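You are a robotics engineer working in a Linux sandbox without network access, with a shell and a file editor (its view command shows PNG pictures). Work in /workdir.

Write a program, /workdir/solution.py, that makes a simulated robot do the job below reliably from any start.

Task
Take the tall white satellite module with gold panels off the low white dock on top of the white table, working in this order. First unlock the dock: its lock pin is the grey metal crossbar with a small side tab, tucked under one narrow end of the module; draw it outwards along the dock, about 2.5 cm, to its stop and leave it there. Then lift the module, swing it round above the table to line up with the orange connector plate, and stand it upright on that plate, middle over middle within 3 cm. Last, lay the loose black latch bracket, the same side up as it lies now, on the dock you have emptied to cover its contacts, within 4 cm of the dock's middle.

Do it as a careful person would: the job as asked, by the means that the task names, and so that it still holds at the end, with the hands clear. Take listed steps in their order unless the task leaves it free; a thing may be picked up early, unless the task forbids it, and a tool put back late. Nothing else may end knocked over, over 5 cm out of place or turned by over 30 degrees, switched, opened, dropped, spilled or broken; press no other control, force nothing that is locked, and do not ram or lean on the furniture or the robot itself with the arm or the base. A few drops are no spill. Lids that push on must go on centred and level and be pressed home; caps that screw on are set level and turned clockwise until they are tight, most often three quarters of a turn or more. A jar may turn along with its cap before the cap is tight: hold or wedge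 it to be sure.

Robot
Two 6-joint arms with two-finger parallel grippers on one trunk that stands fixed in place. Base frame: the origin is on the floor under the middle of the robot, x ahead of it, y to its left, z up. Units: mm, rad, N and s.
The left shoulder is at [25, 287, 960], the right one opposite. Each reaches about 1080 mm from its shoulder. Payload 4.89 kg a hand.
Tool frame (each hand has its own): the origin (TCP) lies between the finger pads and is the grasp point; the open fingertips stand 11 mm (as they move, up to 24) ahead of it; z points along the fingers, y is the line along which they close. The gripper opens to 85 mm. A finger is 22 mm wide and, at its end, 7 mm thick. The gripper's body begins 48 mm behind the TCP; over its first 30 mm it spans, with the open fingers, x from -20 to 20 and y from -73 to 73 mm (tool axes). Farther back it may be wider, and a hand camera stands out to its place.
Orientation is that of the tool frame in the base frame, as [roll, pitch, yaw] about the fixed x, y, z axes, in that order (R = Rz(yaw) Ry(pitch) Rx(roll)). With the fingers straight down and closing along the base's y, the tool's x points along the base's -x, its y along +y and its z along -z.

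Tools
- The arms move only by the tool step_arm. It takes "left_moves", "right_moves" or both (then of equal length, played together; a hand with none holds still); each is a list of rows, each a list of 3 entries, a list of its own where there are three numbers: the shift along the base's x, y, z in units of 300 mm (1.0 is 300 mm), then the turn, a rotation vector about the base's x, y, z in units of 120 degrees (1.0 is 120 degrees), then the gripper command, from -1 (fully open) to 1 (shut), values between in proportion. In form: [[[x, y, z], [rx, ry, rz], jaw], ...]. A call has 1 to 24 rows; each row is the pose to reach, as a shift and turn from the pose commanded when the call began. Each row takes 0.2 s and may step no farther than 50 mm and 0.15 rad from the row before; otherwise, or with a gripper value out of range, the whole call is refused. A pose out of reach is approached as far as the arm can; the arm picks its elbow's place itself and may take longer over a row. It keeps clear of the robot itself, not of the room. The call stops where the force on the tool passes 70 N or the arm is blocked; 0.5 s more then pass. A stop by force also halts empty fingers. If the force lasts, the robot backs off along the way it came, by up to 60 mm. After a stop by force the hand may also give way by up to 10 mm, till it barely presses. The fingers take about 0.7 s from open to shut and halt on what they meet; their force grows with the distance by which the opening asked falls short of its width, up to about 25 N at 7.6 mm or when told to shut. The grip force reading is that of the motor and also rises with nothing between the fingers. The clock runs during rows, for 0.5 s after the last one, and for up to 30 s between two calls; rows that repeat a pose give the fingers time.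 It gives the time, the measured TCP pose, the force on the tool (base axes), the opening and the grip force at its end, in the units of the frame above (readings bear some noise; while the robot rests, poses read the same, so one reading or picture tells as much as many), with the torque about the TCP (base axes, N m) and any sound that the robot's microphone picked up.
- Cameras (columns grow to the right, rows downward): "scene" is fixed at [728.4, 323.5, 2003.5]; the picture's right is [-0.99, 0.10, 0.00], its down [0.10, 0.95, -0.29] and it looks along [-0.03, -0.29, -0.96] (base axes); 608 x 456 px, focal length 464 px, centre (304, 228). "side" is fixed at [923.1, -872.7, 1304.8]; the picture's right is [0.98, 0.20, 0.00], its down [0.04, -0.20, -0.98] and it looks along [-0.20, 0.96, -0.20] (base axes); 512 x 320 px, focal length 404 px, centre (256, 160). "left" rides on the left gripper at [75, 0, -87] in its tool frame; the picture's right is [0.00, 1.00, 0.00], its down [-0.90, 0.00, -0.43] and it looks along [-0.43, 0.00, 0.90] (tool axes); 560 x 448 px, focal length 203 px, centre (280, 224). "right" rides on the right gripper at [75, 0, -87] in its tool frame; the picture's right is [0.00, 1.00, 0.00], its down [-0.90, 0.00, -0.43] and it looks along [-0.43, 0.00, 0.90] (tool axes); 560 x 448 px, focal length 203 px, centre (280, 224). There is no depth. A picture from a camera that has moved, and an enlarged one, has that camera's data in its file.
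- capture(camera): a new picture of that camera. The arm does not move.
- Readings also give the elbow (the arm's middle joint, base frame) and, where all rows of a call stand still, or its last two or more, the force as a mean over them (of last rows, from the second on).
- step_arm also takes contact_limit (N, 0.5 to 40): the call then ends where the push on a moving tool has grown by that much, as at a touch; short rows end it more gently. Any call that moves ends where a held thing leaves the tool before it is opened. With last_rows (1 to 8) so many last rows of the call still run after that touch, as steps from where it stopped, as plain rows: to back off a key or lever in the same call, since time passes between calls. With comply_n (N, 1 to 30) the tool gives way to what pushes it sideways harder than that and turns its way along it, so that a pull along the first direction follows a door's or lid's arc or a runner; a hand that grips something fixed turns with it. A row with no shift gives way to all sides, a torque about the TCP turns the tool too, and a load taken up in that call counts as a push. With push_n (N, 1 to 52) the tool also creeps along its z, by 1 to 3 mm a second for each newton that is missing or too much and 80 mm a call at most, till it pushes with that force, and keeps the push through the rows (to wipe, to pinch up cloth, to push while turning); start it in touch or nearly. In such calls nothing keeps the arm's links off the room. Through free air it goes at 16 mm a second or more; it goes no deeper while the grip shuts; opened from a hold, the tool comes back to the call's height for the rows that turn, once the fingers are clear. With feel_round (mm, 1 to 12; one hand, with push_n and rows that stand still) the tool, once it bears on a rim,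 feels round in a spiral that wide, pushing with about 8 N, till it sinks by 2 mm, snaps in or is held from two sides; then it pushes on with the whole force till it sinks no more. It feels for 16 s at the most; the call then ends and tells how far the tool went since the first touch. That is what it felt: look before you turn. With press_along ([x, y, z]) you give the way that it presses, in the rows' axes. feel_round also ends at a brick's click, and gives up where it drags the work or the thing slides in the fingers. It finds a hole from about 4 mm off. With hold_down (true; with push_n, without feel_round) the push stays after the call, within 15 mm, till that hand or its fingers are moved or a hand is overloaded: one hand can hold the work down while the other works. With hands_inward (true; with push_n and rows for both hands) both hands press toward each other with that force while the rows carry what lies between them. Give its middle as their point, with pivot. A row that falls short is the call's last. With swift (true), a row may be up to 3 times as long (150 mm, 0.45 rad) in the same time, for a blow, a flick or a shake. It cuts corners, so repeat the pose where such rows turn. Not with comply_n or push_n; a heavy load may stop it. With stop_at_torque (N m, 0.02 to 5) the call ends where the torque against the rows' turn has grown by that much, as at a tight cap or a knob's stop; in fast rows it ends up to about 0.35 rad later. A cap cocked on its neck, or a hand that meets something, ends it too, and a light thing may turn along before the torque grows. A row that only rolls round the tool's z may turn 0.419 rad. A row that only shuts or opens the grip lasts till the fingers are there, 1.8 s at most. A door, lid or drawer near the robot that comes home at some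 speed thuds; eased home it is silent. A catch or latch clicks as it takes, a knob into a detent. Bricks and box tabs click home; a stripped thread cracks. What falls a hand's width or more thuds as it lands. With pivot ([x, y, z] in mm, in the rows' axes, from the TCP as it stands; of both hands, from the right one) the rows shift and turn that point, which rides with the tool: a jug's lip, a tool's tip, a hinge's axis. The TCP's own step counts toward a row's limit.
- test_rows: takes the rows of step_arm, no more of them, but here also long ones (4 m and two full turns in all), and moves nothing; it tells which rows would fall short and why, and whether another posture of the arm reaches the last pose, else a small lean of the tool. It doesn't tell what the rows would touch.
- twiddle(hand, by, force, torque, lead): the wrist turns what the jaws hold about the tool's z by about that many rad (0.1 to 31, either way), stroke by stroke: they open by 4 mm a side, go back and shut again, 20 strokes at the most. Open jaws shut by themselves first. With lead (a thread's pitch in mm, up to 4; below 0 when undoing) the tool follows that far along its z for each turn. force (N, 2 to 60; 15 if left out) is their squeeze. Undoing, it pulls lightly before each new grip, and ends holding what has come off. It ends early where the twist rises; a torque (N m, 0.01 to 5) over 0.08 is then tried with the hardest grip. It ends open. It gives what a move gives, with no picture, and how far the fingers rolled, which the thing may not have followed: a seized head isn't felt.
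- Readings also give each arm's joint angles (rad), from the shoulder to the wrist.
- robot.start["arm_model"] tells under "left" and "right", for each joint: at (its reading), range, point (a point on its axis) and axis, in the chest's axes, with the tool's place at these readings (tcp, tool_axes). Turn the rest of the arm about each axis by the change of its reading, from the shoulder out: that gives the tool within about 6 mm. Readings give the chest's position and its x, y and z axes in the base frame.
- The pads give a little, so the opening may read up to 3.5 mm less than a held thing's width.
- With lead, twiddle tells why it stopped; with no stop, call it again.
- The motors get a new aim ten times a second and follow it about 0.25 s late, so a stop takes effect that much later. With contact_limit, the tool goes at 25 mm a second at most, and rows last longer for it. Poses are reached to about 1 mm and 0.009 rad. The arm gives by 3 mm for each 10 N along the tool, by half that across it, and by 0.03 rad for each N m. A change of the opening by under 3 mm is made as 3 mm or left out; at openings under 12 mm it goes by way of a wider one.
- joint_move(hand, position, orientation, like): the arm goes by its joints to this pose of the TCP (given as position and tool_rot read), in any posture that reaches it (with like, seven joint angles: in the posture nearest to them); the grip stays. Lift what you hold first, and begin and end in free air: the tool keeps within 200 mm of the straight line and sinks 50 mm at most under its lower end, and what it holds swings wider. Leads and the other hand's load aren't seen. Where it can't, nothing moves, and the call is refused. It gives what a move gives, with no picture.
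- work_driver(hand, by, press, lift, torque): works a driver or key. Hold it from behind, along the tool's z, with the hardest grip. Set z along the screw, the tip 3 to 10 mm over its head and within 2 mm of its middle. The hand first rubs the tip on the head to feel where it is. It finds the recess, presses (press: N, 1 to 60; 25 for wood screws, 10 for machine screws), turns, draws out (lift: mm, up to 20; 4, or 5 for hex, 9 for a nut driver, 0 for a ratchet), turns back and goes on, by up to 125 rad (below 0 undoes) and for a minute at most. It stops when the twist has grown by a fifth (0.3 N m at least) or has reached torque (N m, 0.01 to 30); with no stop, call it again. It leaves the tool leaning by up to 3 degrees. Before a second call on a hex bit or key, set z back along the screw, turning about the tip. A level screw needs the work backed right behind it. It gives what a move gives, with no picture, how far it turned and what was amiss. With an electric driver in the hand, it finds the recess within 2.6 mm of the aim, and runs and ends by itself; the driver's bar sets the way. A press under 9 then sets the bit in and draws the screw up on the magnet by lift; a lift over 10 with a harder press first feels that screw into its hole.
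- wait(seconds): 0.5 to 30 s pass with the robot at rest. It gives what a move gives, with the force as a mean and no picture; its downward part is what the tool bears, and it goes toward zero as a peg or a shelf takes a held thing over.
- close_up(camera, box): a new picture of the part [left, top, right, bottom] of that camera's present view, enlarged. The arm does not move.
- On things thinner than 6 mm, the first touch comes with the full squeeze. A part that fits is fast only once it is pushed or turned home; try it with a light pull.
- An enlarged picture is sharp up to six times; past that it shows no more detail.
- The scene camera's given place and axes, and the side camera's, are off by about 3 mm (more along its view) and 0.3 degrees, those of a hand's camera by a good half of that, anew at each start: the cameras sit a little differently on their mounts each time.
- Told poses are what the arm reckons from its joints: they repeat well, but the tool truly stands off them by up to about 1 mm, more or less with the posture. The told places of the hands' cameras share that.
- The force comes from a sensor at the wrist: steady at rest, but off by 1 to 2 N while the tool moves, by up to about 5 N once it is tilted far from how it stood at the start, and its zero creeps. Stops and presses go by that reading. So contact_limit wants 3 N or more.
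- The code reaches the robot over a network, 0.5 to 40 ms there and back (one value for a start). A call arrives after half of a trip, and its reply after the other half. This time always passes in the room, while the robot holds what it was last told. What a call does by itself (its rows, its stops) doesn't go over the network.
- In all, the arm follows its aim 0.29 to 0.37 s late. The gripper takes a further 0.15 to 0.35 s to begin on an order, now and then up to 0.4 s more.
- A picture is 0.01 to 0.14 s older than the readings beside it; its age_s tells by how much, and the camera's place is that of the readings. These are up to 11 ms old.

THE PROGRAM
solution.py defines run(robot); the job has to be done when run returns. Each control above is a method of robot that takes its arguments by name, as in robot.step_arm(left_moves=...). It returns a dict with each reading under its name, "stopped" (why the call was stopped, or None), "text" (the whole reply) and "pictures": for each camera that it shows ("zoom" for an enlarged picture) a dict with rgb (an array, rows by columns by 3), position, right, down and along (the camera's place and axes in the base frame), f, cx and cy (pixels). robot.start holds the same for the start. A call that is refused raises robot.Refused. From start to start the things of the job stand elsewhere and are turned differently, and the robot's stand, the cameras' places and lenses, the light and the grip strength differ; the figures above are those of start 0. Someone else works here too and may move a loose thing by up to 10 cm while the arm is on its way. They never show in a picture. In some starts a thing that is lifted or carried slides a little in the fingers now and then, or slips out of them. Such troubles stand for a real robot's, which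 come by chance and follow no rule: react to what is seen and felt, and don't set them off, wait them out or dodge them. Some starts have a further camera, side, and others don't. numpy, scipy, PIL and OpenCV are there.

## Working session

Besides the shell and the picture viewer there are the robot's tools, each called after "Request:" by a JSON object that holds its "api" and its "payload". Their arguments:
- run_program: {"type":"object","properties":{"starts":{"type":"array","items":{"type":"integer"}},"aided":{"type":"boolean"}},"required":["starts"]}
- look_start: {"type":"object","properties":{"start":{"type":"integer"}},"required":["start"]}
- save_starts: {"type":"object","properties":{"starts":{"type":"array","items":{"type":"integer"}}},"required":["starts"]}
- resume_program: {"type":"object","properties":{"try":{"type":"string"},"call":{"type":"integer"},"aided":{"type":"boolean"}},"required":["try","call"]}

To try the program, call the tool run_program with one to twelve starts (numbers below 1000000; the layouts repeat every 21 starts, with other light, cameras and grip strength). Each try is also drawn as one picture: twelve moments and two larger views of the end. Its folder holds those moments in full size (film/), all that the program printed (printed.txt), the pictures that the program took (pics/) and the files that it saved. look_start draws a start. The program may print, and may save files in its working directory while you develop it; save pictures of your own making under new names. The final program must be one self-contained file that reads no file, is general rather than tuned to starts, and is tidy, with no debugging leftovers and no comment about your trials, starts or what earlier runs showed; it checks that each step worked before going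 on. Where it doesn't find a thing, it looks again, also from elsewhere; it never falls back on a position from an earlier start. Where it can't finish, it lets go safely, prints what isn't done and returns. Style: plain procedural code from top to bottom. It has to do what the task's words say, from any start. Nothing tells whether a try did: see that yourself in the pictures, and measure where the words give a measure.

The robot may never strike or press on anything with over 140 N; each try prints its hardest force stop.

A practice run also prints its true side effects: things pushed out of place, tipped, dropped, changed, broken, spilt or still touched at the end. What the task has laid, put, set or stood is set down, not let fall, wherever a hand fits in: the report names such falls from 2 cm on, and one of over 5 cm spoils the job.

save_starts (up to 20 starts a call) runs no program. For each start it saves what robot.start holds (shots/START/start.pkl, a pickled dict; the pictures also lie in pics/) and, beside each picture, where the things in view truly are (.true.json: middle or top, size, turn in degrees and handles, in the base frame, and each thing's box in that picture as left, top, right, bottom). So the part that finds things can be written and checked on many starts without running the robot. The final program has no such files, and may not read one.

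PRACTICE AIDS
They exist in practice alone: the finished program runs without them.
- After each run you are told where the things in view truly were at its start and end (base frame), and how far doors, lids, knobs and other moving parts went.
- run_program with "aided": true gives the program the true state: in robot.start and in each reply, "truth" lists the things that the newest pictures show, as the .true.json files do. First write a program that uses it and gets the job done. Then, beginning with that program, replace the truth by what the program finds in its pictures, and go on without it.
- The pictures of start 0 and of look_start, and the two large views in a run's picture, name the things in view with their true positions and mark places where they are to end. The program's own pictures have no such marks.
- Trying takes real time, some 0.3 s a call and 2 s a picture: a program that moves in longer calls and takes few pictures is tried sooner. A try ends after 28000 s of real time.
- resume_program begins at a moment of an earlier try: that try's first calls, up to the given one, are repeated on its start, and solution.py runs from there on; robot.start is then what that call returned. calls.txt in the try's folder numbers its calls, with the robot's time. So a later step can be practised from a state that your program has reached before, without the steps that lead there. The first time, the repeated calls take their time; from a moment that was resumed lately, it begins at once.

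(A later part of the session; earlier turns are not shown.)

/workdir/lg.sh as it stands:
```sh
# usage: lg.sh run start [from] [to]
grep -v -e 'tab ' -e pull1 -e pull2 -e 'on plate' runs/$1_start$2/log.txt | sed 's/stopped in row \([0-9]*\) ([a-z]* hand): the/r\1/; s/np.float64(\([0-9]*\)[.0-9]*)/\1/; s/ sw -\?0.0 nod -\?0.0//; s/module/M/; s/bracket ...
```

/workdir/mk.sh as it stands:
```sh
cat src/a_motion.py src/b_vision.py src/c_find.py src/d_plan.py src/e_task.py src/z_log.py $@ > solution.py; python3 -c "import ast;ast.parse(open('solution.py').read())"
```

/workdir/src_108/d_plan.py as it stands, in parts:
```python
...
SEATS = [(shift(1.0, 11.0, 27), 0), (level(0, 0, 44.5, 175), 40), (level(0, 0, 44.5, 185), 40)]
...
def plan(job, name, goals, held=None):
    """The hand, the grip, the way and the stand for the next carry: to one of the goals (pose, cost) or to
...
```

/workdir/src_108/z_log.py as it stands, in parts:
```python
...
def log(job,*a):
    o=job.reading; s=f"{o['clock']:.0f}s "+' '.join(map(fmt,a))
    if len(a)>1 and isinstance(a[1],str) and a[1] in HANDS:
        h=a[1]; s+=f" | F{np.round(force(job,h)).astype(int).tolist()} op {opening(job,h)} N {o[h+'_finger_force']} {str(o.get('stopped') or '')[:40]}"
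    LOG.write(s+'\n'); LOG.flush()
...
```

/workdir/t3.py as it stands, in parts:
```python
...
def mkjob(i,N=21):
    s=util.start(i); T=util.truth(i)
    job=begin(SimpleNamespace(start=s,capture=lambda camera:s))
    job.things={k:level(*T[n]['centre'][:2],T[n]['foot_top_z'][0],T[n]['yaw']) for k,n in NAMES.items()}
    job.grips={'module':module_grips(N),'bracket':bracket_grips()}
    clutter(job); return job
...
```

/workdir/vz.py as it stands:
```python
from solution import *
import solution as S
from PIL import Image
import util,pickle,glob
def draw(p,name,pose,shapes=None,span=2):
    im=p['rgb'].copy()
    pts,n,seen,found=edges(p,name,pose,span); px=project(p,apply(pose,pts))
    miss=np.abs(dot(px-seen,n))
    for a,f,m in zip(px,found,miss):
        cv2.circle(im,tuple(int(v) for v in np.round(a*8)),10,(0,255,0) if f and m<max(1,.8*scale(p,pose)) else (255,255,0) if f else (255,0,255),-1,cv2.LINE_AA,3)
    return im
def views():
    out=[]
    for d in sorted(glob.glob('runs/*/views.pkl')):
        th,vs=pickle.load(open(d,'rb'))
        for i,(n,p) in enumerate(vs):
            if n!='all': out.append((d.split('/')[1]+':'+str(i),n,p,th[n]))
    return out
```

Request:
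{"api": "run_program", "payload": {"starts": [537,541,542,543,544,545,546,547,548,549,550,551]}}

```text
start 537: the program ran to its end; ended at 368 s after 124 calls; force stops 0; side effects: module tipped; module on the floor; spare plate was pushed out of place; picture: runs/108_start537/film.png
truly, at the start (base frame, mm): corner dock lock pin middle [860.0, -317.0, 985.0], slid to 26.0 (shut 0.0, open 26.0); satellite module middle [893.0, -259.0, 1100.0], turned -107.0 degrees; spare connector plate middle [740.0, 140.0, 942.0], turned 145.0 degrees; small latch bracket middle [739.0, -189.0, 930.0], turned -122.0 degrees; corner dock middle [893.0, -259.0, 956.0], turned -107.0 degrees
truly, at the end (base frame, mm): corner dock lock pin middle [852.0, -342.0, 985.0], slid to -0.0 (shut 0.0, open 26.0); satellite module middle [283.0, 110.0, 85.0], turned -135.0 degrees; spare connector plate middle [725.0, 212.0, 942.0], turned 130.0 degrees; small latch bracket middle [728.0, -238.0, 930.0], turned -118.0 degrees; corner dock middle [893.0, -259.0, 956.0], turned -107.0 degrees
truly, parts that move: corner dock lock pin slides from 0 (shut) to 26 (open) mm: 26 at the start, -0 to 26 on the way, -0 at the end; corner dock contact block slides from 0 (shut) to 3 (open) mm: -0 at the start, -0 to -0 on the way, -0 at the end
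Stopped: the module was not found. Not done: stand the module on the plate; lay the bracket on the dock; check that the module still stands on the plate

start 541: the program did not end by itself; ended at 40 s after 30 calls; force stops 0; side effects: none; picture: runs/108_start541/film.png
truly, at the start (base frame, mm): corner dock lock pin middle [860.0, -317.0, 985.0], slid to 26.0 (shut 0.0, open 26.0); satellite module middle [893.0, -259.0, 1100.0], turned -107.0 degrees; spare connector plate middle [752.0, 192.0, 942.0], turned -171.0 degrees; small latch bracket middle [767.0, -157.0, 930.0], turned 16.0 degrees; corner dock middle [893.0, -259.0, 956.0], turned -107.0 degrees
truly, at the end (base frame, mm): corner dock lock pin middle [852.0, -342.0, 985.0], slid to -0.0 (shut 0.0, open 26.0); satellite module middle [893.0, -259.0, 1100.0], turned -107.0 degrees; spare connector plate middle [752.0, 192.0, 942.0], turned -171.0 degrees; small latch bracket middle [767.0, -157.0, 930.0], turned 16.0 degrees; corner dock middle [893.0, -259.0, 956.0], turned -107.0 degrees
truly, parts that move: corner dock lock pin slides from 0 (shut) to 26 (open) mm: 26 at the start, -0 to 26 on the way, -0 at the end

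start 542: the program ran to its end; ended at 365 s after 154 calls; force stops 0; side effects: none; picture: runs/108_start542/film.png
truly, at the start (base frame, mm): corner dock lock pin middle [860.0, -388.0, 985.0], slid to 26.0 (shut 0.0, open 26.0); satellite module middle [893.0, -330.0, 1100.0], turned -107.0 degrees; spare connector plate middle [778.0, 210.0, 942.0], turned -43.0 degrees; small latch bracket middle [748.0, -227.0, 930.0], turned 84.0 degrees; corner dock middle [893.0, -330.0, 956.0], turned -107.0 degrees
truly, at the end (base frame, mm): corner dock lock pin middle [852.0, -412.0, 985.0], slid to -0.0 (shut 0.0, open 26.0); satellite module middle [784.0, 219.0, 1072.0], turned -44.0 degrees; spare connector plate middle [778.0, 210.0, 942.0], turned -43.0 degrees; small latch bracket middle [892.0, -331.0, 1005.0], turned 72.0 degrees; corner dock middle [893.0, -330.0, 956.0], turned -107.0 degrees
truly, parts that move: corner dock lock pin slides from 0 (shut) to 26 (open) mm: 26 at the start, -0 to 26 on the way, -0 at the end; corner dock contact block slides from 0 (shut) to 3 (open) mm: -0 at the start, -0 to 1.8 on the way, -0 at the end

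start 543: the program ran to its end; ended at 176 s after 79 calls; force stops 0; side effects: none; picture: runs/108_start543/film.png
truly, at the start (base frame, mm): corner dock lock pin middle [789.0, 107.0, 985.0], slid to 26.0 (shut 0.0, open 26.0); satellite module middle [822.0, 164.0, 1100.0], turned -107.0 degrees; spare connector plate middle [695.0, 575.0, 942.0], turned -154.0 degrees; small latch bracket middle [554.0, 110.0, 930.0], turned 5.0 degrees; corner dock middle [822.0, 164.0, 956.0], turned -107.0 degrees
truly, at the end (base frame, mm): corner dock lock pin middle [781.0, 82.0, 985.0], slid to -0.0 (shut 0.0, open 26.0); satellite module middle [698.0, 564.0, 1072.0], turned -155.0 degrees; spare connector plate middle [695.0, 575.0, 942.0], turned -154.0 degrees; small latch bracket middle [818.0, 162.0, 1005.0], turned 73.0 degrees; corner dock middle [822.0, 164.0, 956.0], turned -107.0 degrees
truly, parts that move: corner dock lock pin slides from 0 (shut) to 26 (open) mm: 26 at the start, -0 to 26 on the way, -0 at the end; corner dock contact block slides from 0 (shut) to 3 (open) mm: -0 at the start, -0 to -0 on the way, -0 at the end

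start 544: the program ran to its end; ended at 373 s after 104 calls; force stops 0; side effects: module on the floor; spare plate was pushed out of place; module was dropped, not set down; picture: runs/108_start544/film.png
truly, at the start (base frame, mm): corner dock lock pin middle [859.0, 37.0, 985.0], slid to 26.0 (shut 0.0, open 26.0); satellite module middle [892.0, 94.0, 1100.0], turned -107.0 degrees; spare connector plate middle [756.0, 552.0, 942.0], turned -157.0 degrees; small latch bracket middle [783.0, 227.0, 930.0], turned 93.0 degrees; corner dock middle [892.0, 94.0, 956.0], turned -107.0 degrees
truly, at the end (base frame, mm): corner dock lock pin middle [852.0, 12.0, 985.0], slid to -0.0 (shut 0.0, open 26.0); satellite module middle [-819.0, 1021.0, 130.0], turned -162.0 degrees; spare connector plate middle [784.0, 668.0, 942.0], turned -133.0 degrees; small latch bracket middle [770.0, 226.0, 930.0], turned 99.0 degrees; corner dock middle [892.0, 94.0, 956.0], turned -107.0 degrees
truly, parts that move: corner dock lock pin slides from 0 (shut) to 26 (open) mm: 26 at the start, -0 to 26 on the way, -0 at the end
Stopped: the module was not found. Not done: stand the module on the plate; lay the bracket on the dock; check that the module still stands on the plate

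start 545: the program ran to its end; ended at 664 s after 231 calls; force stops 0; side effects: module tipped; module on the floor; module was dropped, not set down; picture: runs/108_start545/film.png
truly, at the start (base frame, mm): corner dock lock pin middle [860.0, -246.0, 985.0], slid to 26.0 (shut 0.0, open 26.0); satellite module middle [892.0, -189.0, 1100.0], turned -107.0 degrees; spare connector plate middle [901.0, 403.0, 942.0], turned 103.0 degrees; small latch bracket middle [740.0, -174.0, 930.0], turned 110.0 degrees; corner dock middle [892.0, -189.0, 956.0], turned -107.0 degrees
truly, at the end (base frame, mm): corner dock lock pin middle [852.0, -271.0, 985.0], slid to -0.0 (shut 0.0, open 26.0); satellite module middle [53.0, 637.0, 60.0], turned -138.0 degrees; spare connector plate middle [911.0, 404.0, 942.0], turned 103.0 degrees; small latch bracket middle [892.0, -188.0, 1005.0], turned 73.0 degrees; corner dock middle [892.0, -189.0, 956.0], turned -107.0 degrees
truly, parts that move: corner dock lock pin slides from 0 (shut) to 26 (open) mm: 26 at the start, -0 to 26 on the way, -0 at the end; corner dock contact block slides from 0 (shut) to 3 (open) mm: -0 at the start, -0 to 1.5 on the way, -0 at the end
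Stopped: the module was not found. Not done: check that the module still stands on the plate

start 546: the program ran to its end; ended at 237 s after 103 calls; force stops 0; side effects: none; picture: runs/108_start546/film.png
truly, at the start (base frame, mm): corner dock lock pin middle [930.0, -175.0, 985.0], slid to 26.0 (shut 0.0, open 26.0); satellite module middle [963.0, -118.0, 1100.0], turned -107.0 degrees; spare connector plate middle [848.0, 316.0, 942.0], turned -91.0 degrees; small latch bracket middle [738.0, -164.0, 930.0], turned 56.0 degrees; corner dock middle [963.0, -118.0, 956.0], turned -107.0 degrees
truly, at the end (base frame, mm): corner dock lock pin middle [922.0, -200.0, 985.0], slid to -0.0 (shut 0.0, open 26.0); satellite module middle [858.0, 316.0, 1072.0], turned -91.0 degrees; spare connector plate middle [848.0, 316.0, 942.0], turned -91.0 degrees; small latch bracket middle [962.0, -115.0, 1005.0], turned 63.0 degrees; corner dock middle [963.0, -118.0, 956.0], turned -107.0 degrees
truly, parts that move: corner dock lock pin slides from 0 (shut) to 26 (open) mm: 26 at the start, -0 to 26 on the way, -0 at the end; corner dock contact block slides from 0 (shut) to 3 (open) mm: -0 at the start, -0 to 1.6 on the way, -0 at the end

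start 547: the program ran to its end; ended at 190 s after 81 calls; force stops 0; side effects: none; picture: runs/108_start547/film.png
truly, at the start (base frame, mm): corner dock lock pin middle [859.0, 36.0, 985.0], slid to 26.0 (shut 0.0, open 26.0); satellite module middle [892.0, 94.0, 1100.0], turned -107.0 degrees; spare connector plate middle [812.0, 670.0, 942.0], turned -78.0 degrees; small latch bracket middle [699.0, 144.0, 930.0], turned -107.0 degrees; corner dock middle [892.0, 94.0, 956.0], turned -107.0 degrees
truly, at the end (base frame, mm): corner dock lock pin middle [852.0, 12.0, 985.0], slid to 0.0 (shut 0.0, open 26.0); satellite module middle [825.0, 671.0, 1072.0], turned -78.0 degrees; spare connector plate middle [812.0, 670.0, 942.0], turned -78.0 degrees; small latch bracket middle [892.0, 95.0, 1005.0], turned -117.0 degrees; corner dock middle [892.0, 94.0, 956.0], turned -107.0 degrees
truly, parts that move: corner dock lock pin slides from 0 (shut) to 26 (open) mm: 26 at the start, -0 to 26 on the way, 0 at the end; corner dock contact block slides from 0 (shut) to 3 (open) mm: -0 at the start, -0 to -0 on the way, -0 at the end

start 548: the program ran to its end; ended at 257 s after 107 calls; force stops 0; side effects: none; picture: runs/108_start548/film.png
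truly, at the start (base frame, mm): corner dock lock pin middle [859.0, -246.0, 985.0], slid to 26.0 (shut 0.0, open 26.0); satellite module middle [892.0, -189.0, 1100.0], turned -107.0 degrees; spare connector plate middle [779.0, 361.0, 942.0], turned -50.0 degrees; small latch bracket middle [634.0, -242.0, 930.0], turned -178.0 degrees; corner dock middle [892.0, -189.0, 956.0], turned -107.0 degrees
truly, at the end (base frame, mm): corner dock lock pin middle [852.0, -271.0, 985.0], slid to -0.0 (shut 0.0, open 26.0); satellite module middle [788.0, 366.0, 1072.0], turned -50.0 degrees; spare connector plate middle [779.0, 361.0, 942.0], turned -50.0 degrees; small latch bracket middle [895.0, -189.0, 1005.0], turned 73.0 degrees; corner dock middle [892.0, -189.0, 956.0], turned -107.0 degrees
truly, parts that move: corner dock lock pin slides from 0 (shut) to 26 (open) mm: 26 at the start, -0 to 26 on the way, -0 at the end; corner dock contact block slides from 0 (shut) to 3 (open) mm: -0 at the start, -0 to 1.5 on the way, -0 at the end

start 549: the program ran to its end; ended at 232 s after 104 calls; force stops 0; side effects: none; picture: runs/108_start549/film.png
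truly, at the start (base frame, mm): corner dock lock pin middle [1001.0, -246.0, 985.0], slid to 26.0 (shut 0.0, open 26.0); satellite module middle [1034.0, -189.0, 1100.0], turned -107.0 degrees; spare connector plate middle [967.0, 184.0, 942.0], turned -72.0 degrees; small latch bracket middle [832.0, -214.0, 930.0], turned -153.0 degrees; corner dock middle [1034.0, -189.0, 956.0], turned -107.0 degrees
truly, at the end (base frame, mm): corner dock lock pin middle [993.0, -271.0, 985.0], slid to -0.0 (shut 0.0, open 26.0); satellite module middle [978.0, 187.0, 1072.0], turned -72.0 degrees; spare connector plate middle [967.0, 184.0, 942.0], turned -72.0 degrees; small latch bracket middle [1029.0, -187.0, 1005.0], turned -117.0 degrees; corner dock middle [1034.0, -189.0, 956.0], turned -107.0 degrees
truly, parts that move: corner dock lock pin slides from 0 (shut) to 26 (open) mm: 26 at the start, -0 to 26 on the way, -0 at the end; corner dock contact block slides from 0 (shut) to 3 (open) mm: -0 at the start, -0 to 1.7 on the way, -0 at the end

start 550: the program ran to its end; ended at 253 s after 108 calls; force stops 0; side effects: none; picture: runs/108_start550/film.png
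truly, at the start (base frame, mm): corner dock lock pin middle [859.0, -246.0, 985.0], slid to 26.0 (shut 0.0, open 26.0); satellite module middle [892.0, -189.0, 1100.0], turned -107.0 degrees; spare connector plate middle [764.0, 268.0, 942.0], turned -32.0 degrees; small latch bracket middle [747.0, -30.0, 930.0], turned -180.0 degrees; corner dock middle [892.0, -189.0, 956.0], turned -107.0 degrees
truly, at the end (base frame, mm): corner dock lock pin middle [852.0, -271.0, 985.0], slid to -0.0 (shut 0.0, open 26.0); satellite module middle [773.0, 278.0, 1072.0], turned -33.0 degrees; spare connector plate middle [764.0, 268.0, 942.0], turned -32.0 degrees; small latch bracket middle [893.0, -188.0, 1005.0], turned 73.0 degrees; corner dock middle [892.0, -189.0, 956.0], turned -107.0 degrees
truly, parts that move: corner dock lock pin slides from 0 (shut) to 26 (open) mm: 26 at the start, -0 to 26 on the way, -0 at the end; corner dock contact block slides from 0 (shut) to 3 (open) mm: -0 at the start, -0 to 1.6 on the way, -0 at the end

start 551: the program ran to its end; ended at 164 s after 73 calls; force stops 0; side effects: none; picture: runs/108_start551/film.png
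truly, at the start (base frame, mm): corner dock lock pin middle [832.0, 383.0, 985.0], slid to 26.0 (shut 0.0, open 26.0); satellite module middle [815.0, 447.0, 1100.0], turned -62.0 degrees; spare connector plate middle [474.0, 581.0, 942.0], turned -52.0 degrees; small latch bracket middle [717.0, 267.0, 930.0], turned 67.0 degrees; corner dock middle [815.0, 447.0, 956.0], turned -62.0 degrees
truly, at the end (base frame, mm): corner dock lock pin middle [844.0, 360.0, 985.0], slid to -0.0 (shut 0.0, open 26.0); satellite module middle [484.0, 586.0, 1072.0], turned -52.0 degrees; spare connector plate middle [474.0, 581.0, 942.0], turned -52.0 degrees; small latch bracket middle [814.0, 451.0, 1005.0], turned 118.0 degrees; corner dock middle [815.0, 447.0, 956.0], turned -62.0 degrees
truly, parts that move: corner dock lock pin slides from 0 (shut) to 26 (open) mm: 26 at the start, -0 to 26 on the way, -0 at the end; corner dock contact block slides from 0 (shut) to 3 (open) mm: -0 at the start, -0 to -0 on the way, -0 at the end
```

```bash
cd /workdir; nproc; free -g | head -2; echo "== 541"; cat runs/108_start541/printed.txt | tail; tail -5 runs/108_start541/calls.txt; sh lg.sh 108 541 | tail -5; echo "== 545"; sh lg.sh 108 545 5 120 | cut -c1-150
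```

```text
2
               total        used        free      shared  buff/cache   available
Mem:               3           0           3           0           0           3
== 541
26 35.0 s step_arm
27 35.0 s close_up
28 39.0 s step_arm
29 39.0 s capture
30 39.6 s close_up
6s sighting plate scene [750.4 194.0 920.0 yaw -171.0] 0.96
6s sighting B scene [766.7 -154.5 920.0 yaw 16.3] 0.83
13s inspect M R [890.3 -258.5 975.3 yaw -107.3 sw 0.2 nod -0.1] 0.94
35s inspect M R [890.3 -258.9 975.3 yaw -107.4 sw 0.1 nod -0.1] 0.94
39s sighting plate scene [750.4 193.9 920.0 yaw -171.0] 0.96
== 545
38s inspect M R [891.8 -188.6 973.5 yaw -107.3 sw 0.2 nod 0.0] 0.98
43s sighting plate scene [896.5 399.2 920.0 yaw 103.6] 0.83
43s plan (157, [('r', (30, 0, 0, 3)), ('l', (25, 0, 0, 3))]) None [794.4 103.4 920.0 yaw -57.4]
70s narrow R | F[1, 3, 0] op 28.8 N 0.0 
73s deep R 1.80 | F[0, 2, 1] op 29.1 N 0.9 r16 forc
74s bar shut R -0.10 | F[1, 4, 3] op 25.9 N 34.1 
92s watch M R [800.2 110.9 962.1 yaw -57.4 sw 2.0 nod 0.1] 0.59 slid [-2.7  2.1 -0.1] -1.70
92s miss R [  3.2  -8.9 -26.1] 0.10 | F[0, 2, -14] op 24.8 N 30.8 
94s watch M R [793.9 104.1 936.8 yaw -57.0 sw 2.2 nod 0.3] 0.71 slid [-2.7  2.  -0.2] -1.50
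94s miss R [ 1.2  0.1 -0.3] -0.30 | F[0, 2, -14] op 24.8 N 30.4 
101s touch R -0.20 | F[1, 3, -12] op 24.8 N 30.8 r10 forc
101s watch M R [794.0 104.3 922.8 yaw -57.0 sw 1.9 nod 0.2] 0.73 slid [-2.7  1.6 -0. ] -1.60
104s rolled R | F[0, 3, -12] op 24.8 N 30.3 
105s watch M R [794.5 103.7 920.5 yaw -57.1 sw 0.3 nod -0.2] 0.71 slid [-2.2  2.3 -0.1] -1.60
105s stood R [-0.2 0.3 0.5 yaw 0.3 sw 0.3 nod -0.2] | F[0, 3, -12] op 24.8 N 30.4 r5 force
105s release R [787.4 97.7 916.0 yaw -57.3 sw -1.9 nod 0.1] | F[0, 3, -12] op 24.8 N 30.4 r5 force
118s inspect M L [794.1 103.8 919.9 yaw -56.9 sw 0.1 nod -0.1] 0.67
126s sighting plate scene [896.7 399.7 920.0 yaw 103.6] 0.73
126s plan (74, [('l', (25, 0, 0, 3))]) 1 [896.7 399.7 964.5 yaw -81.4]
147s narrow L | F[0, -1, -1] op 27.2 N 0.1 
150s deep L 0.70 | F[0, -1, 1] op 27.2 N 0.2 r14 force
152s bar shut L -0.40 | F[-2, -1, 1] op 24.8 N 34.9 
168s watch M L [866.0 393.3 993.2 yaw -80.9 sw 12.2 nod 0.3] 0.98 slid [  2.9   5.1 -11. ] 8.70
168s watch plate L [899.4 401.7 918.8 yaw 103.4] 1.00
168s miss L [-2.6 36.5 -6.1] -0.80 | F[0, -1, -14] op 25.9 N 35.3 
170s watch M L [902.0 401.3 986.8 yaw -81.1 sw 12.0 nod 0.2] 0.96 slid [  2.8   4.4 -10.7] 8.50
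170s watch plate L [899.7 401.6 918.8 yaw 103.4] 0.98
170s miss L [-0.2  0.  -0. ] -0.50 | F[0, -1, -15] op 25.9 N 34.9 
176s touch L -1.40 | F[0, 0, -12] op 25.6 N 34.8 r3 force 
176s watch M L [902.7 401.1 972.9 yaw -80.8 sw 12.1 nod 0.2] 0.90 slid [  2.2   5.8 -11.3] 8.70
180s rolled L | F[0, 0, -7] op 25.6 N 34.7 
182s watch M L [898.9 399.7 963.0 yaw -81.2] 0.98 slid [  2.8   3.8 -10.8] 8.10
182s stood L [1.8 -1.1 -0.3 yaw 0.4] | F[2, 0, -9] op 25.6 N 35.3 r5 force 
182s release L [926.9 405.9 978.4 yaw -81.2 sw -11.9 nod -0.2] | F[2, 0, -9] op 25.6 N 35.3 r5 force 
197s inspect M L [902.1 399.9 966.5 yaw -83.2 sw 2.6 nod 1.3] 0.58
197s inspect M L [902.1 399.9 966.5 yaw -83.2 sw 2.6 nod 1.3] 0.58
197s inspect askew M L [845.4 379.2 965.1 yaw 95.6 sw -17.9 nod 3.2] 0.56
208s inspect B R [741.5 -175.6 919.1 yaw 109.7 sw -0.2 nod 0.2] 0.91
208s B on dock [32.0 -147.3 0.0 yaw -143.0]
208s plan (6, [('r', (7.5, 0))]) 10 [891.7 -188.9 993.0 yaw 72.6]
224s last look R [1.0 2.0 -1.0 yaw 0.1 sw -0.1 nod 0.0] 0.81 | F[-1, 1, 0] op 85.1 N 0.1 
230s waist shut R | F[-1, 1, 0] op 68.5 N 34.3 
232s    !! R 0.70 r5 held thing L the tool; the commanded pose is now the measured one [0.12 0.58 1.26 1.81 1.44 1.34] | F[-1, 1, -1] op 45.1 N 2.4 st
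241s sighting B scene [736.4 -178.7 920.0 yaw 111.4] 1.00
247s inspect B R [740.8 -175.3 918.8 yaw 111.2 sw -0.1 nod 0.0] 0.88
247s B on dock [32.0 -148.0 0.0 yaw -141.4]
247s plan (6, [('r', (10.0, 0))]) 10 [891.7 -188.9 993.0 yaw 72.6]
260s last look R [0.3 2.2 -0.8 yaw 0.0 sw -0.0 nod -0.1] 0.81 | F[0, 2, 0] op 84.8 N 0.1 
265s waist shut R | F[0, 1, 0] op 68.0 N 34.4 
275s sighting B scene [734.9 -180.3 920.0 yaw 112.0] 1.00
281s inspect B R [739.5 -177.3 919.0 yaw 111.8 sw -0.2 nod 0.1] 0.88
281s B on dock [34.3 -148.6 0.0 yaw -140.9]
281s plan (7, [('r', (12.5, 0))]) 10 [891.7 -188.9 993.0 yaw 72.6]
294s last look R [1.2 2.1 -0.8 yaw 0.1 sw -0.1 nod -0.0] 0.83 | F[-1, 2, -1] op 85.1 N 0.0 
300s waist shut R | F[-1, 2, 1] op 68.0 N 35.1 
302s    !! R 0.90 r5 held thing L the tool; the commanded pose is now the measured one [0.08 0.58 1.26 1.77 1.36 1.27] | F[-1, 2, -1] op 56.0 N 1.7 st
309s sighting B scene [733.5 -183.3 920.0 yaw 111.7] 1.00
315s inspect B R [738.0 -179.5 918.8 yaw 111.4 sw -0.2 nod 0.1] 0.86
315s B on dock [36.8 -149.5 0.0 yaw -141.2]
315s plan (8, [('r', (15.0, 0))]) 10 [891.7 -188.9 993.0 yaw 72.6]
327s last look R [0.3 2.2 -1.0 yaw 0.1] 0.83 | F[-1, 2, -1] op 84.8 N 0.0 
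333s waist shut R | F[-1, 2, -1] op 68.0 N 34.4 
350s sighting B scene [772.0 -164.9 920.0 yaw 72.6] 0.86
356s inspect B R [776.8 -162.8 918.9 yaw 72.3 sw -0.3 nod -0.1] 0.84
356s B on dock [9.3 -117.4 0.0 yaw 179.6]
356s plan (36, [('r', (0.0, -55))]) 10 [891.7 -188.9 993.0 yaw 72.6]
368s last look R [-1.0 2.0 -0.9 yaw 0.2 sw -0.2 nod -0.1] 0.76 | F[0, 2, -1] op 43.2 N 0.0 
374s waist shut R | F[0, 2, 1] op 22.1 N 34.3 
391s laid R [-0.1  0.2  0.2] | F[-1, 1, 1] op 22.1 N 34.8 r11 forc
396s inspect B R [891.9 -190.0 994.0 yaw 72.8 sw -0.1 nod 0.0] 0.62
396s B on dock [1.0 0.5 73.0 yaw -179.9]
405s inspect M L [900.1 398.1 966.3 yaw -81.4 sw 3.1 nod 2.7] 1.00
405s plan (41, [('l', (30, 0, 0, 3))]) 1 [899.7 401.6 964.5 yaw -81.6]
419s narrow L | F[1, -1, -1] op 28.5 N 0.0 
422s deep L 3.10 | F[1, -1, 1] op 28.8 N 0.7 r15 force
424s bar shut L -0.10 | F[0, 1, 2] op 25.9 N 35.3 
427s    !! L r14 held thing left the tool; | F[0, -2, 0] op 0.0 N 28.5 stopped in row 14 (left hand): the held 
427s release L [902.8 398.0 1014.7 yaw -81.2 sw -0.7 nod -0.1] | F[0, -2, 0] op 0.0 N 28.5 r14 held 
428s    !! L 0.90 heard: thud [-0.13  0.56  0.71  1.74  1.58  1.59] | F[0, -1, -1] op 48.3 N 0.0 
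434s sighting M scene [721.5 521.3 985.3 yaw -107.6 sw 7.1 nod 3.7] 0.35
434s sighting M scene [734.8 527.9 977.8 yaw -108.0 sw 4.3 nod 6.6] 0.34
470s sighting M R [379.8 14.2 958.4 yaw -132.0 sw 25.7 nod -10.5] 0.47
470s sighting M R [379.1 18.5 959.0 yaw -132.2 sw 26.5 nod -9.7] 0.46
495s sighting M L [463.1 243.0 989.2 yaw -134.0 sw -3.5 nod -8.4] 0.65
514s inspect M L [463.1 243.0 989.2 yaw -134.0 sw -3.5 nod -8.4] 0.00
514s inspect M L [458.1 258.4 956.9 yaw -138.7 sw -9.3 nod -10.0] 0.12
514s inspect askew M L [377.0 382.8 1063.2 yaw 25.3 sw -49.2 nod -10.0] 0.39
514s inspect turned M L [463.1 243.0 989.2 yaw -134.0 sw -3.5 nod -8.4] 0.00
521s sighting M scene [721.6 521.2 985.3 yaw -107.5 sw 7.1 nod 3.7] 0.35
521s sighting M scene [734.8 527.9 977.8 yaw -107.9 sw 4.3 nod 6.6] 0.34
557s sighting M R [383.8 13.9 956.2 yaw -132.2 sw 24.6 nod -9.9] 0.46
557s sighting M R [446.5 -19.2 951.8 yaw -135.5 sw 7.9 nod 0.6] 0.43
579s sighting M L [463.2 243.0 990.2 yaw -134.0 sw -3.4 nod -8.5] 0.64
598s inspect M L [463.2 243.0 990.2 yaw -134.0 sw -3.4 nod -8.5] 0.00
598s inspect M L [460.4 257.1 948.4 yaw -137.6 sw -8.6 nod -9.7] 0.11
598s inspect askew M L [380.2 254.8 1041.0 yaw 48.0 sw 4.6 nod 40.7] 0.28
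598s inspect turned M L [463.2 243.0 990.2 yaw -134.0 sw -3.4 nod -8.5] 0.00
598s sighting M L [467.4 246.9 979.1 yaw -134.1 sw -3.8 nod -6.5] 0.60
607s sighting M R [732.9 -744.0 1032.2 yaw -178.9 sw 46.2 nod 16.5] 0.16
607s sighting M R [626.9 -783.0 994.2 yaw -12.1 sw -23.0 nod 44.5] 0.12
626s sighting M L [745.1 789.7 972.9 yaw 40.5 sw 5.2 nod -17.7] 0.48
626s sighting M L [775.1 797.5 978.6 yaw 38.5 sw 8.4 nod -25.7] 0.45
662s STOPPED the M was not found
```

```bash
cd /workdir; for s in 544 537; do echo "== $s"; sh lg.sh 108 $s 5 48 | grep -v -e 'sighting' -e 'inspect plate' | cut -c1-150; done
```

```text
== 544
37s inspect M L [894.0 95.0 974.6 yaw -106.9 sw 0.3 nod -0.2] 1.00
41s plan (161, [('l', (30, 0, 45, 7))]) 0 [767.6 540.3 947.0 yaw -157.3]
64s narrow L | F[0, 1, 0] op 28.8 N 0.1 
67s deep L 0.80 | F[-1, 2, -1] op 29.2 N 0.2 r12 force
68s bar shut L -0.10 | F[-2, 1, 0] op 25.9 N 23.0 
74s    !! L 218.50 r8 held thing left the tool; the commanded pose is now the measured one [0.   0.76 0.3  1.44 1.46 1.3 ] | F[0, 1, 0] op 0.0 N 17.5 
74s release L [894.1 253.7 1015.2 yaw -106.9 sw -0.4 nod 0.2] | F[0, 1, 0] op 0.0 N 17.5 r8 held t
76s    !! L 0.30 heard: thud, thud [0.   0.76 0.3  1.44 1.46 1.3 ] | F[0, 1, 0] op 48.2 N 0.0 
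78s    !! L 20.40  [-0.    0.84  0.02  1.25  1.46  1.29] | F[0, 1, 0] op 48.2 N 0.1 
78s    why L hand would fall short: row 1 (row 1: joint 3 at its end (1 is at the shoulder); short by 16.0 mm and 0.017 rad; no clear posture reaches 
191s inspect M L [406.4 280.6 920.0 yaw -134.9] 0.00
191s inspect M L [429.8 250.3 857.9 yaw -127.7 sw -2.0 nod -0.4] 0.13
191s inspect askew M L [416.2 287.5 953.1 yaw -121.9 sw -21.7 nod 5.3] 0.20
191s inspect turned M L [448.4 239.3 927.2 yaw -138.8 sw -15.4 nod -1.2] 0.10
302s inspect M L [397.1 262.4 964.0 yaw -132.6 sw 1.3 nod -8.9] 0.00
302s inspect M L [344.7 231.8 930.1 yaw -151.5 sw -4.2 nod -14.0] 0.15
302s inspect askew M L [423.2 340.0 1023.9 yaw 41.0 sw 3.7 nod -32.8] 0.28
302s inspect turned M L [397.1 262.4 964.0 yaw -132.6 sw 1.3 nod -8.9] 0.00
306s inspect M L [418.5 273.4 975.0 yaw -134.9] 0.00
306s inspect M L [415.1 268.3 956.4 yaw -121.5 sw -3.3 nod 0.5] 0.19
306s inspect askew M L [326.5 410.6 1057.2 yaw -137.2 sw 40.7 nod 23.7] 0.31
306s inspect turned M L [418.5 273.4 975.0 yaw -134.9] 0.00
373s STOPPED the M was not found
== 537
35s inspect M R [894.1 -257.6 977.0 yaw -107.2] 1.00
39s plan (237, [('r', (30, -30, 0, 12)), ('r', (30, 50, 0, 12))]) None [633.8 -355.5 920.0 yaw -117.0]
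78s narrow R | F[-1, 1, 0] op 28.8 N 0.4 
81s deep R 0.40 | F[-3, 2, 1] op 29.5 N 1.7 r13 forc
83s bar shut R -0.10 | F[-2, 2, 3] op 25.9 N 20.6 
100s watch M R [635.5 -356.0 968.2 yaw -116.6 sw 12.0 nod 0.6] 1.00 slid [ 2.3  0.6 -2.4] 0.00
100s miss R [  0.9  -0.5 -22.2] -0.50 | F[0, 1, -14] op 25.7 N 19.5 
102s watch M R [633.7 -356.3 946.0 yaw -116.6 sw 12.4 nod 0.6] 1.00 slid [ 2.2  1.6 -1.9] 0.40
102s miss R [-0.2  1.1  0.4] -0.40 | F[0, 1, -13] op 25.7 N 19.7 
106s touch R 0.30 | F[-1, 1, -13] op 25.7 N 19.1 r11 forc
106s watch M R [633.9 -356.5 932.6 yaw -116.5 sw 12.2 nod 0.6] 1.00 slid [ 2.4  1.2 -2. ] 0.20
110s rolled R | F[0, 1, -8] op 25.7 N 19.1 
111s watch M R [632.0 -355.7 920.6 yaw -117.1 sw 0.2 nod 0.0] 1.00 slid [ 1.7  1.1 -2.2] 0.20
111s stood R [1.0 -1.6 0.6 yaw -0.0 sw 0.2 nod 0.0] | F[0, 0, -8] op 25.7 N 19.3 r5 force
111s release R [632.6 -356.5 911.8 yaw -117.3 sw -12.1 nod -0.5] | F[0, 0, -8] op 25.7 N 19.3 r5 force
124s inspect M R [634.5 -355.3 920.9 yaw -116.8 sw 0.1 nod -0.0] 0.96
129s plan (133, [('r', (30, 50, 0, 12))]) 2 [737.6 143.5 964.5 yaw -30.3]
167s narrow R | F[-2, -2, 1] op 28.8 N 1.3 
169s deep R -2.00 | F[0, -3, 2] op 28.1 N 0.1 r9 force
170s bar shut R -0.80 | F[0, -1, 2] op 25.2 N 20.6 
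180s    !! R 166.20 r6 held thing L the tool; the commanded pose is now the measured one [ 0.62  0.77  0.43  1.35  2.48 -1.35] | F[1, -1, 0] op 0.0 N 
180s release R [732.6 -25.0 1013.4 yaw -62.6 sw -0.3 nod 0.1] | F[1, -1, 0] op 0.0 N 16.1 r6 held 
183s    !! R 20.30  [ 0.67  0.93  0.03  1.06  2.48 -1.28] | F[0, -1, 1] op 48.5 N 0.1 
183s    why R hand would fall short: row 1 (row 1: joint 3 at its end (1 is at the shoulder); short by 16.0 mm and 0.0 rad; no clear posture reaches t
197s inspect M L [706.9 -2.2 921.0 yaw -43.3 sw -0.0 nod -0.2] 0.92
201s plan (92, [('l', (25, 10, 0, 12))]) 1 [732.0 196.3 964.5 yaw -53.7]
228s narrow L | F[0, -1, 2] op 27.1 N 0.0 
231s deep L 0.40 | F[0, -1, 2] op 27.1 N 0.3 r12 force
232s bar shut L -0.50 | F[-2, -3, 3] op 24.7 N 20.9 
241s    !! L 41.00 r11 held thing left the tool; the commanded pose is now the measured one [0.19 0.44 0.84 1.57 1.61 2.36] | F[-1, -2, 2] op 0.0 N 15
241s release L [745.2 158.8 989.2 yaw -53.8 sw -0.3 nod -0.3] | F[-1, -2, 2] op 0.0 N 15.3 r11 held 
244s    !! L 0.50 heard: thud [0.19 0.46 0.64 1.39 1.62 2.37] | F[-1, -1, 1] op 47.3 N 0.0 
```

```bash
cd /workdir; sh mk.sh; grep 'tab ' runs/108_start541/log.txt; cat > t39.py <<'E'
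from t3 import *
import resource
i=int(sys.argv[1]); job=mkjob(i,float(sys.argv[2]))
r0=resource.getrusage(0).ru_maxrss/1e3; t=time.time()
plan(job,'module',[(job.things['plate']@p,c) for p,c in SEATS])
print(i,'before',r0,'peak MB',resource.getrusage(0).ru_maxrss/1e3,'s',round(time.time()-t,1),job.note)
E
N=$(grep -m1 'tab ' runs/108_start541/log.txt | sed 's/.* N //'); python3 t39.py 16 $N; python3 t39.py 12 21; python3 t39.py 0 30; dmesg 2>/dev/null | tail -3; cat /sys/fs/cgroup/memory.events /sys/fs/cgroup/memory.max /sys/fs/cgroup/memory.peak 2>/dev/null; ls -la --time-style=full-iso runs/108_start541 | head; ls -d runs/*_start190 runs/*_start390
```

```text
21s tab right | F[-1, -2, 1] op 8.0 N 26.0 
16 before 113.108 peak MB 706.824 s 24.3 (np.float64(130.02339645431084), [('r', (30, -40, 0, 9)), ('l', (30, -10, 0, 9))])
12 before 113.176 peak MB 714.612 s 24.9 (np.float64(215.9555334831963), [('r', (30, -20, 0, 12)), ('r', (30, 40, 0, 12))])
0 before 112.968 peak MB 707.436 s 11.7 (np.float64(117.09894422094632), [('r', (30, -40, 0, 6)), ('l', (25, 0, 0, 6))])
total 1320
drwxr-xr-x   4 agent agent    4096 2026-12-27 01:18:25.362510236 +0000 .
drwxr-xr-x 365 agent agent   12288 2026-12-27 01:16:22.234515765 +0000 ..
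-rw-r--r--   1 agent agent     543 1970-01-01 00:00:00.000000000 +0000 calls.txt
drwxr-xr-x   2 agent agent    4096 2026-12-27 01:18:25.070510249 +0000 film
-rw-r--r--   1 agent agent 1238018 1970-01-01 00:00:00.000000000 +0000 film.png
-rw-r--r--   1 agent agent     806 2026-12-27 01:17:52.642511705 +0000 log.txt
drwxr-xr-x   2 agent agent    4096 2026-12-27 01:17:52.378556345 +0000 pics
-rw-r--r--   1 agent agent       0 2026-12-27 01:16:22.620670188 +0000 printed.txt
-rw-r--r--   1 agent agent   77403 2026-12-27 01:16:22.250263800 +0000 solution.py
runs/029_start190
runs/030_start190
runs/035_start190
runs/036_start190
runs/037_start190
runs/038_start190
runs/039_start190
runs/040_start190
runs/041_start190
runs/072_start390
runs/073_start390
runs/083_start190
```

```bash
cd /workdir; cat >> st.py <<'E'
import numpy as np
if len(sys.argv)>1:
    for lo,hi in ((0,24),(24,30),(30,36),(36,60)):
        R=[r for r in rows if lo<=r['N']<hi]
        print('N',lo,hi,len(R),'lost',sum(r['lost'] is not None for r in R),'slid',sorted(round(r['w'][0][1]) for r in R if r['w']))
E
python3 st.py 1 | tail -4; python3 - <<'E'
import glob,re
n=k=0;out=[]
for d in sorted(glob.glob('runs/08[3-9]_start*')+glob.glob('runs/09[0-4]_start*')+glob.glob('runs/10[58]_start*')):
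    try: L=open(d+'/log.txt').read()
    except: continue
    a=L.count('waist shut'); b=L.count(' laid '); n+=a; k+=b
    if a>b: out.append(f'{d[5:8]}/{d[14:]}:{a-b}')
print('bracket grips',n,'laid',k,out)
E
```

```text
N 0 24 18 lost 6 slid [-8, -7, -6, -4, -2, -2, -2, -2, -2, -1, -1, -1, 0]
N 24 30 29 lost 5 slid [-6, -6, -6, -6, -5, -4, -3, -3, -2, -2, -2, -2, -2, -1, -1, 0, 0, 0, 0, 1, 1, 1, 2]
N 30 36 34 lost 5 slid [-11, -6, -5, -4, -4, -4, -4, -4, -4, -3, -2, -2, -2, -1, -1, -1, -1, -1, -1, 0, 0, 0, 0, 0, 0, 0, 1, 1]
N 36 60 45 lost 8 slid [-11, -11, -9, -8, -5, -5, -5, -5, -5, -4, -4, -4, -3, -3, -2, -2, -2, -2, -2, -1, -1, -1, -1, -1, 0, 0, 0, 0, 0, 1, 1, 2, 2, 2, 2, 3]
bracket grips 85 laid 57 ['089/482:1', '089/498:3', '090/456:1', '090/469:1', '090/493:3', '090/498:1', '092/464:2', '092/479:1', '092/482:1', '092/483:2', '092/493:1', '105/530:3', '105/534:1', '108/542:3', '108/545:4']
```

```bash
cd /workdir; ls; wc -l src/*.py; cat mk.sh; cat fin.py; cat t39.py
```

```text
__pycache__
ba.py
ba2.py
bs.py
bs.sh
ed.py
fin.py
final_087.py
final_091.py
final_094.py
final_105.py
final_108.py
fs.py
gr.sh
gs.py
lg.sh
lib.py
log.txt
mk.sh
mkt.py
mm.py
o1.py
old
pics
runs
sheet.py
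shots
slips.py
sm.sh
solution.py
src
src_086
src_091
src_094
src_105
src_108
src_v1
st.py
st2.py
start0
summ.py
sv.py
t1.py
t10.py
t11.py
t12.py
t13.py
t14.py
t15.py
t16.py
t17.py
t18.py
t19.py
t2.py
t20.py
t21.py
t22.py
t23.py
t24.py
t25.py
t26.py
t27.py
t28.py
t29.py
t3.py
t30.py
t31.py
t32.py
t32c.py
t33.py
t34.py
t35.py
t36.py
t37.py
t38.py
t39.py
t4.py
t5.py
t6.py
t7.py
t8.py
t9.py
util.py
v
vz.py
  371 src/a_motion.py
  260 src/b_vision.py
  126 src/c_find.py
  318 src/d_plan.py
  484 src/e_task.py
    7 src/x_br.py
   27 src/x_dock.py
   18 src/x_drop.py
   35 src/x_grip.py
   18 src/x_lag.py
   15 src/x_lie.py
    3 src/x_n.py
   23 src/x_peek.py
   31 src/x_probe.py
    8 src/x_r.py
   20 src/x_res.py
   15 src/x_right.py
   21 src/x_seat.py
   44 src/x_stand.py
   24 src/x_views.py
   29 src/z_log.py
 1897 total
cat src/a_motion.py src/b_vision.py src/c_find.py src/d_plan.py src/e_task.py src/z_log.py $@ > solution.py; python3 -c "import ast;ast.parse(open('solution.py').read())"
import ast, re, sys
src = ''.join(open(f'src/{n}.py').read() for n in ('a_motion','b_vision','c_find','d_plan','e_task'))
tree = ast.parse(src)
drop = set()
for node in ast.walk(tree):
    if isinstance(node, ast.Expr) and isinstance(node.value, ast.Call) and getattr(node.value.func, 'id', '') == 'log':
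        drop |= set(range(node.lineno, node.end_lineno + 1))
lines = src.split('\n')
out = []
for i, l in enumerate(lines, 1):
    s = l.strip()
    if i in drop or s.startswith(('job.note =', 'rel = inverse(', 'label=(')):
        continue
    out.append(l)
text = '\n'.join(out)
def sub(a, b):
    global text
    assert text.count(a) == 1, (a, text.count(a))
    text = text.replace(a, b)
sub('''def force(job, hand):
    return np.array(job.reading[hand + '_contact_force'])


''', '')
sub('''    cost, goal, legs = plans[0]
''', '''    _, goal, legs = plans[0]
''')
sub("hand, grip, way, end, goal = plan(job, 'bracket'", "hand, grip, way, end, _ = plan(job, 'bracket'")
text = text.rstrip('\n') + '\n'
ast.parse(text)
open(sys.argv[1] if len(sys.argv) > 1 else 'solution.py', 'w').write(text)
# unused names
t = ast.parse(text)
names = [n.id for n in ast.walk(t) if isinstance(n, ast.Name) and isinstance(n.ctx, ast.Load)]
for n in t.body:
    if isinstance(n, (ast.FunctionDef, ast.ClassDef)) and n.name not in names: print('unused def', n.name)
    if isinstance(n, ast.Assign):
        for x in ast.walk(n.targets[0]):
            if isinstance(x, ast.Name) and x.id not in names: print('unused const', x.id)
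    if isinstance(n, (ast.Import, ast.ImportFrom)):
        for a in n.names:
            if (a.asname or a.name) not in names: print('unused import', a.name)
for f in ast.walk(t):
    if isinstance(f, ast.FunctionDef):
        loads = {n.id for n in ast.walk(f) if isinstance(n, ast.Name) and isinstance(n.ctx, ast.Load)}
        stores = {n.id for n in ast.walk(f) if isinstance(n, ast.Name) and isinstance(n.ctx, ast.Store)} | {a.arg for a in f.args.args}
        u = stores - loads - {'_'}
        if u: print('unused local', f.name, u)
print(len(text.split('\n')), 'lines; longest', max(map(len, text.split('\n'))))
from t3 import *
import resource
i=int(sys.argv[1]); job=mkjob(i,float(sys.argv[2]))
r0=resource.getrusage(0).ru_maxrss/1e3; t=time.time()
plan(job,'module',[(job.things['plate']@p,c) for p,c in SEATS])
print(i,'before',r0,'peak MB',resource.getrusage(0).ru_maxrss/1e3,'s',round(time.time()-t,1),job.note)
```

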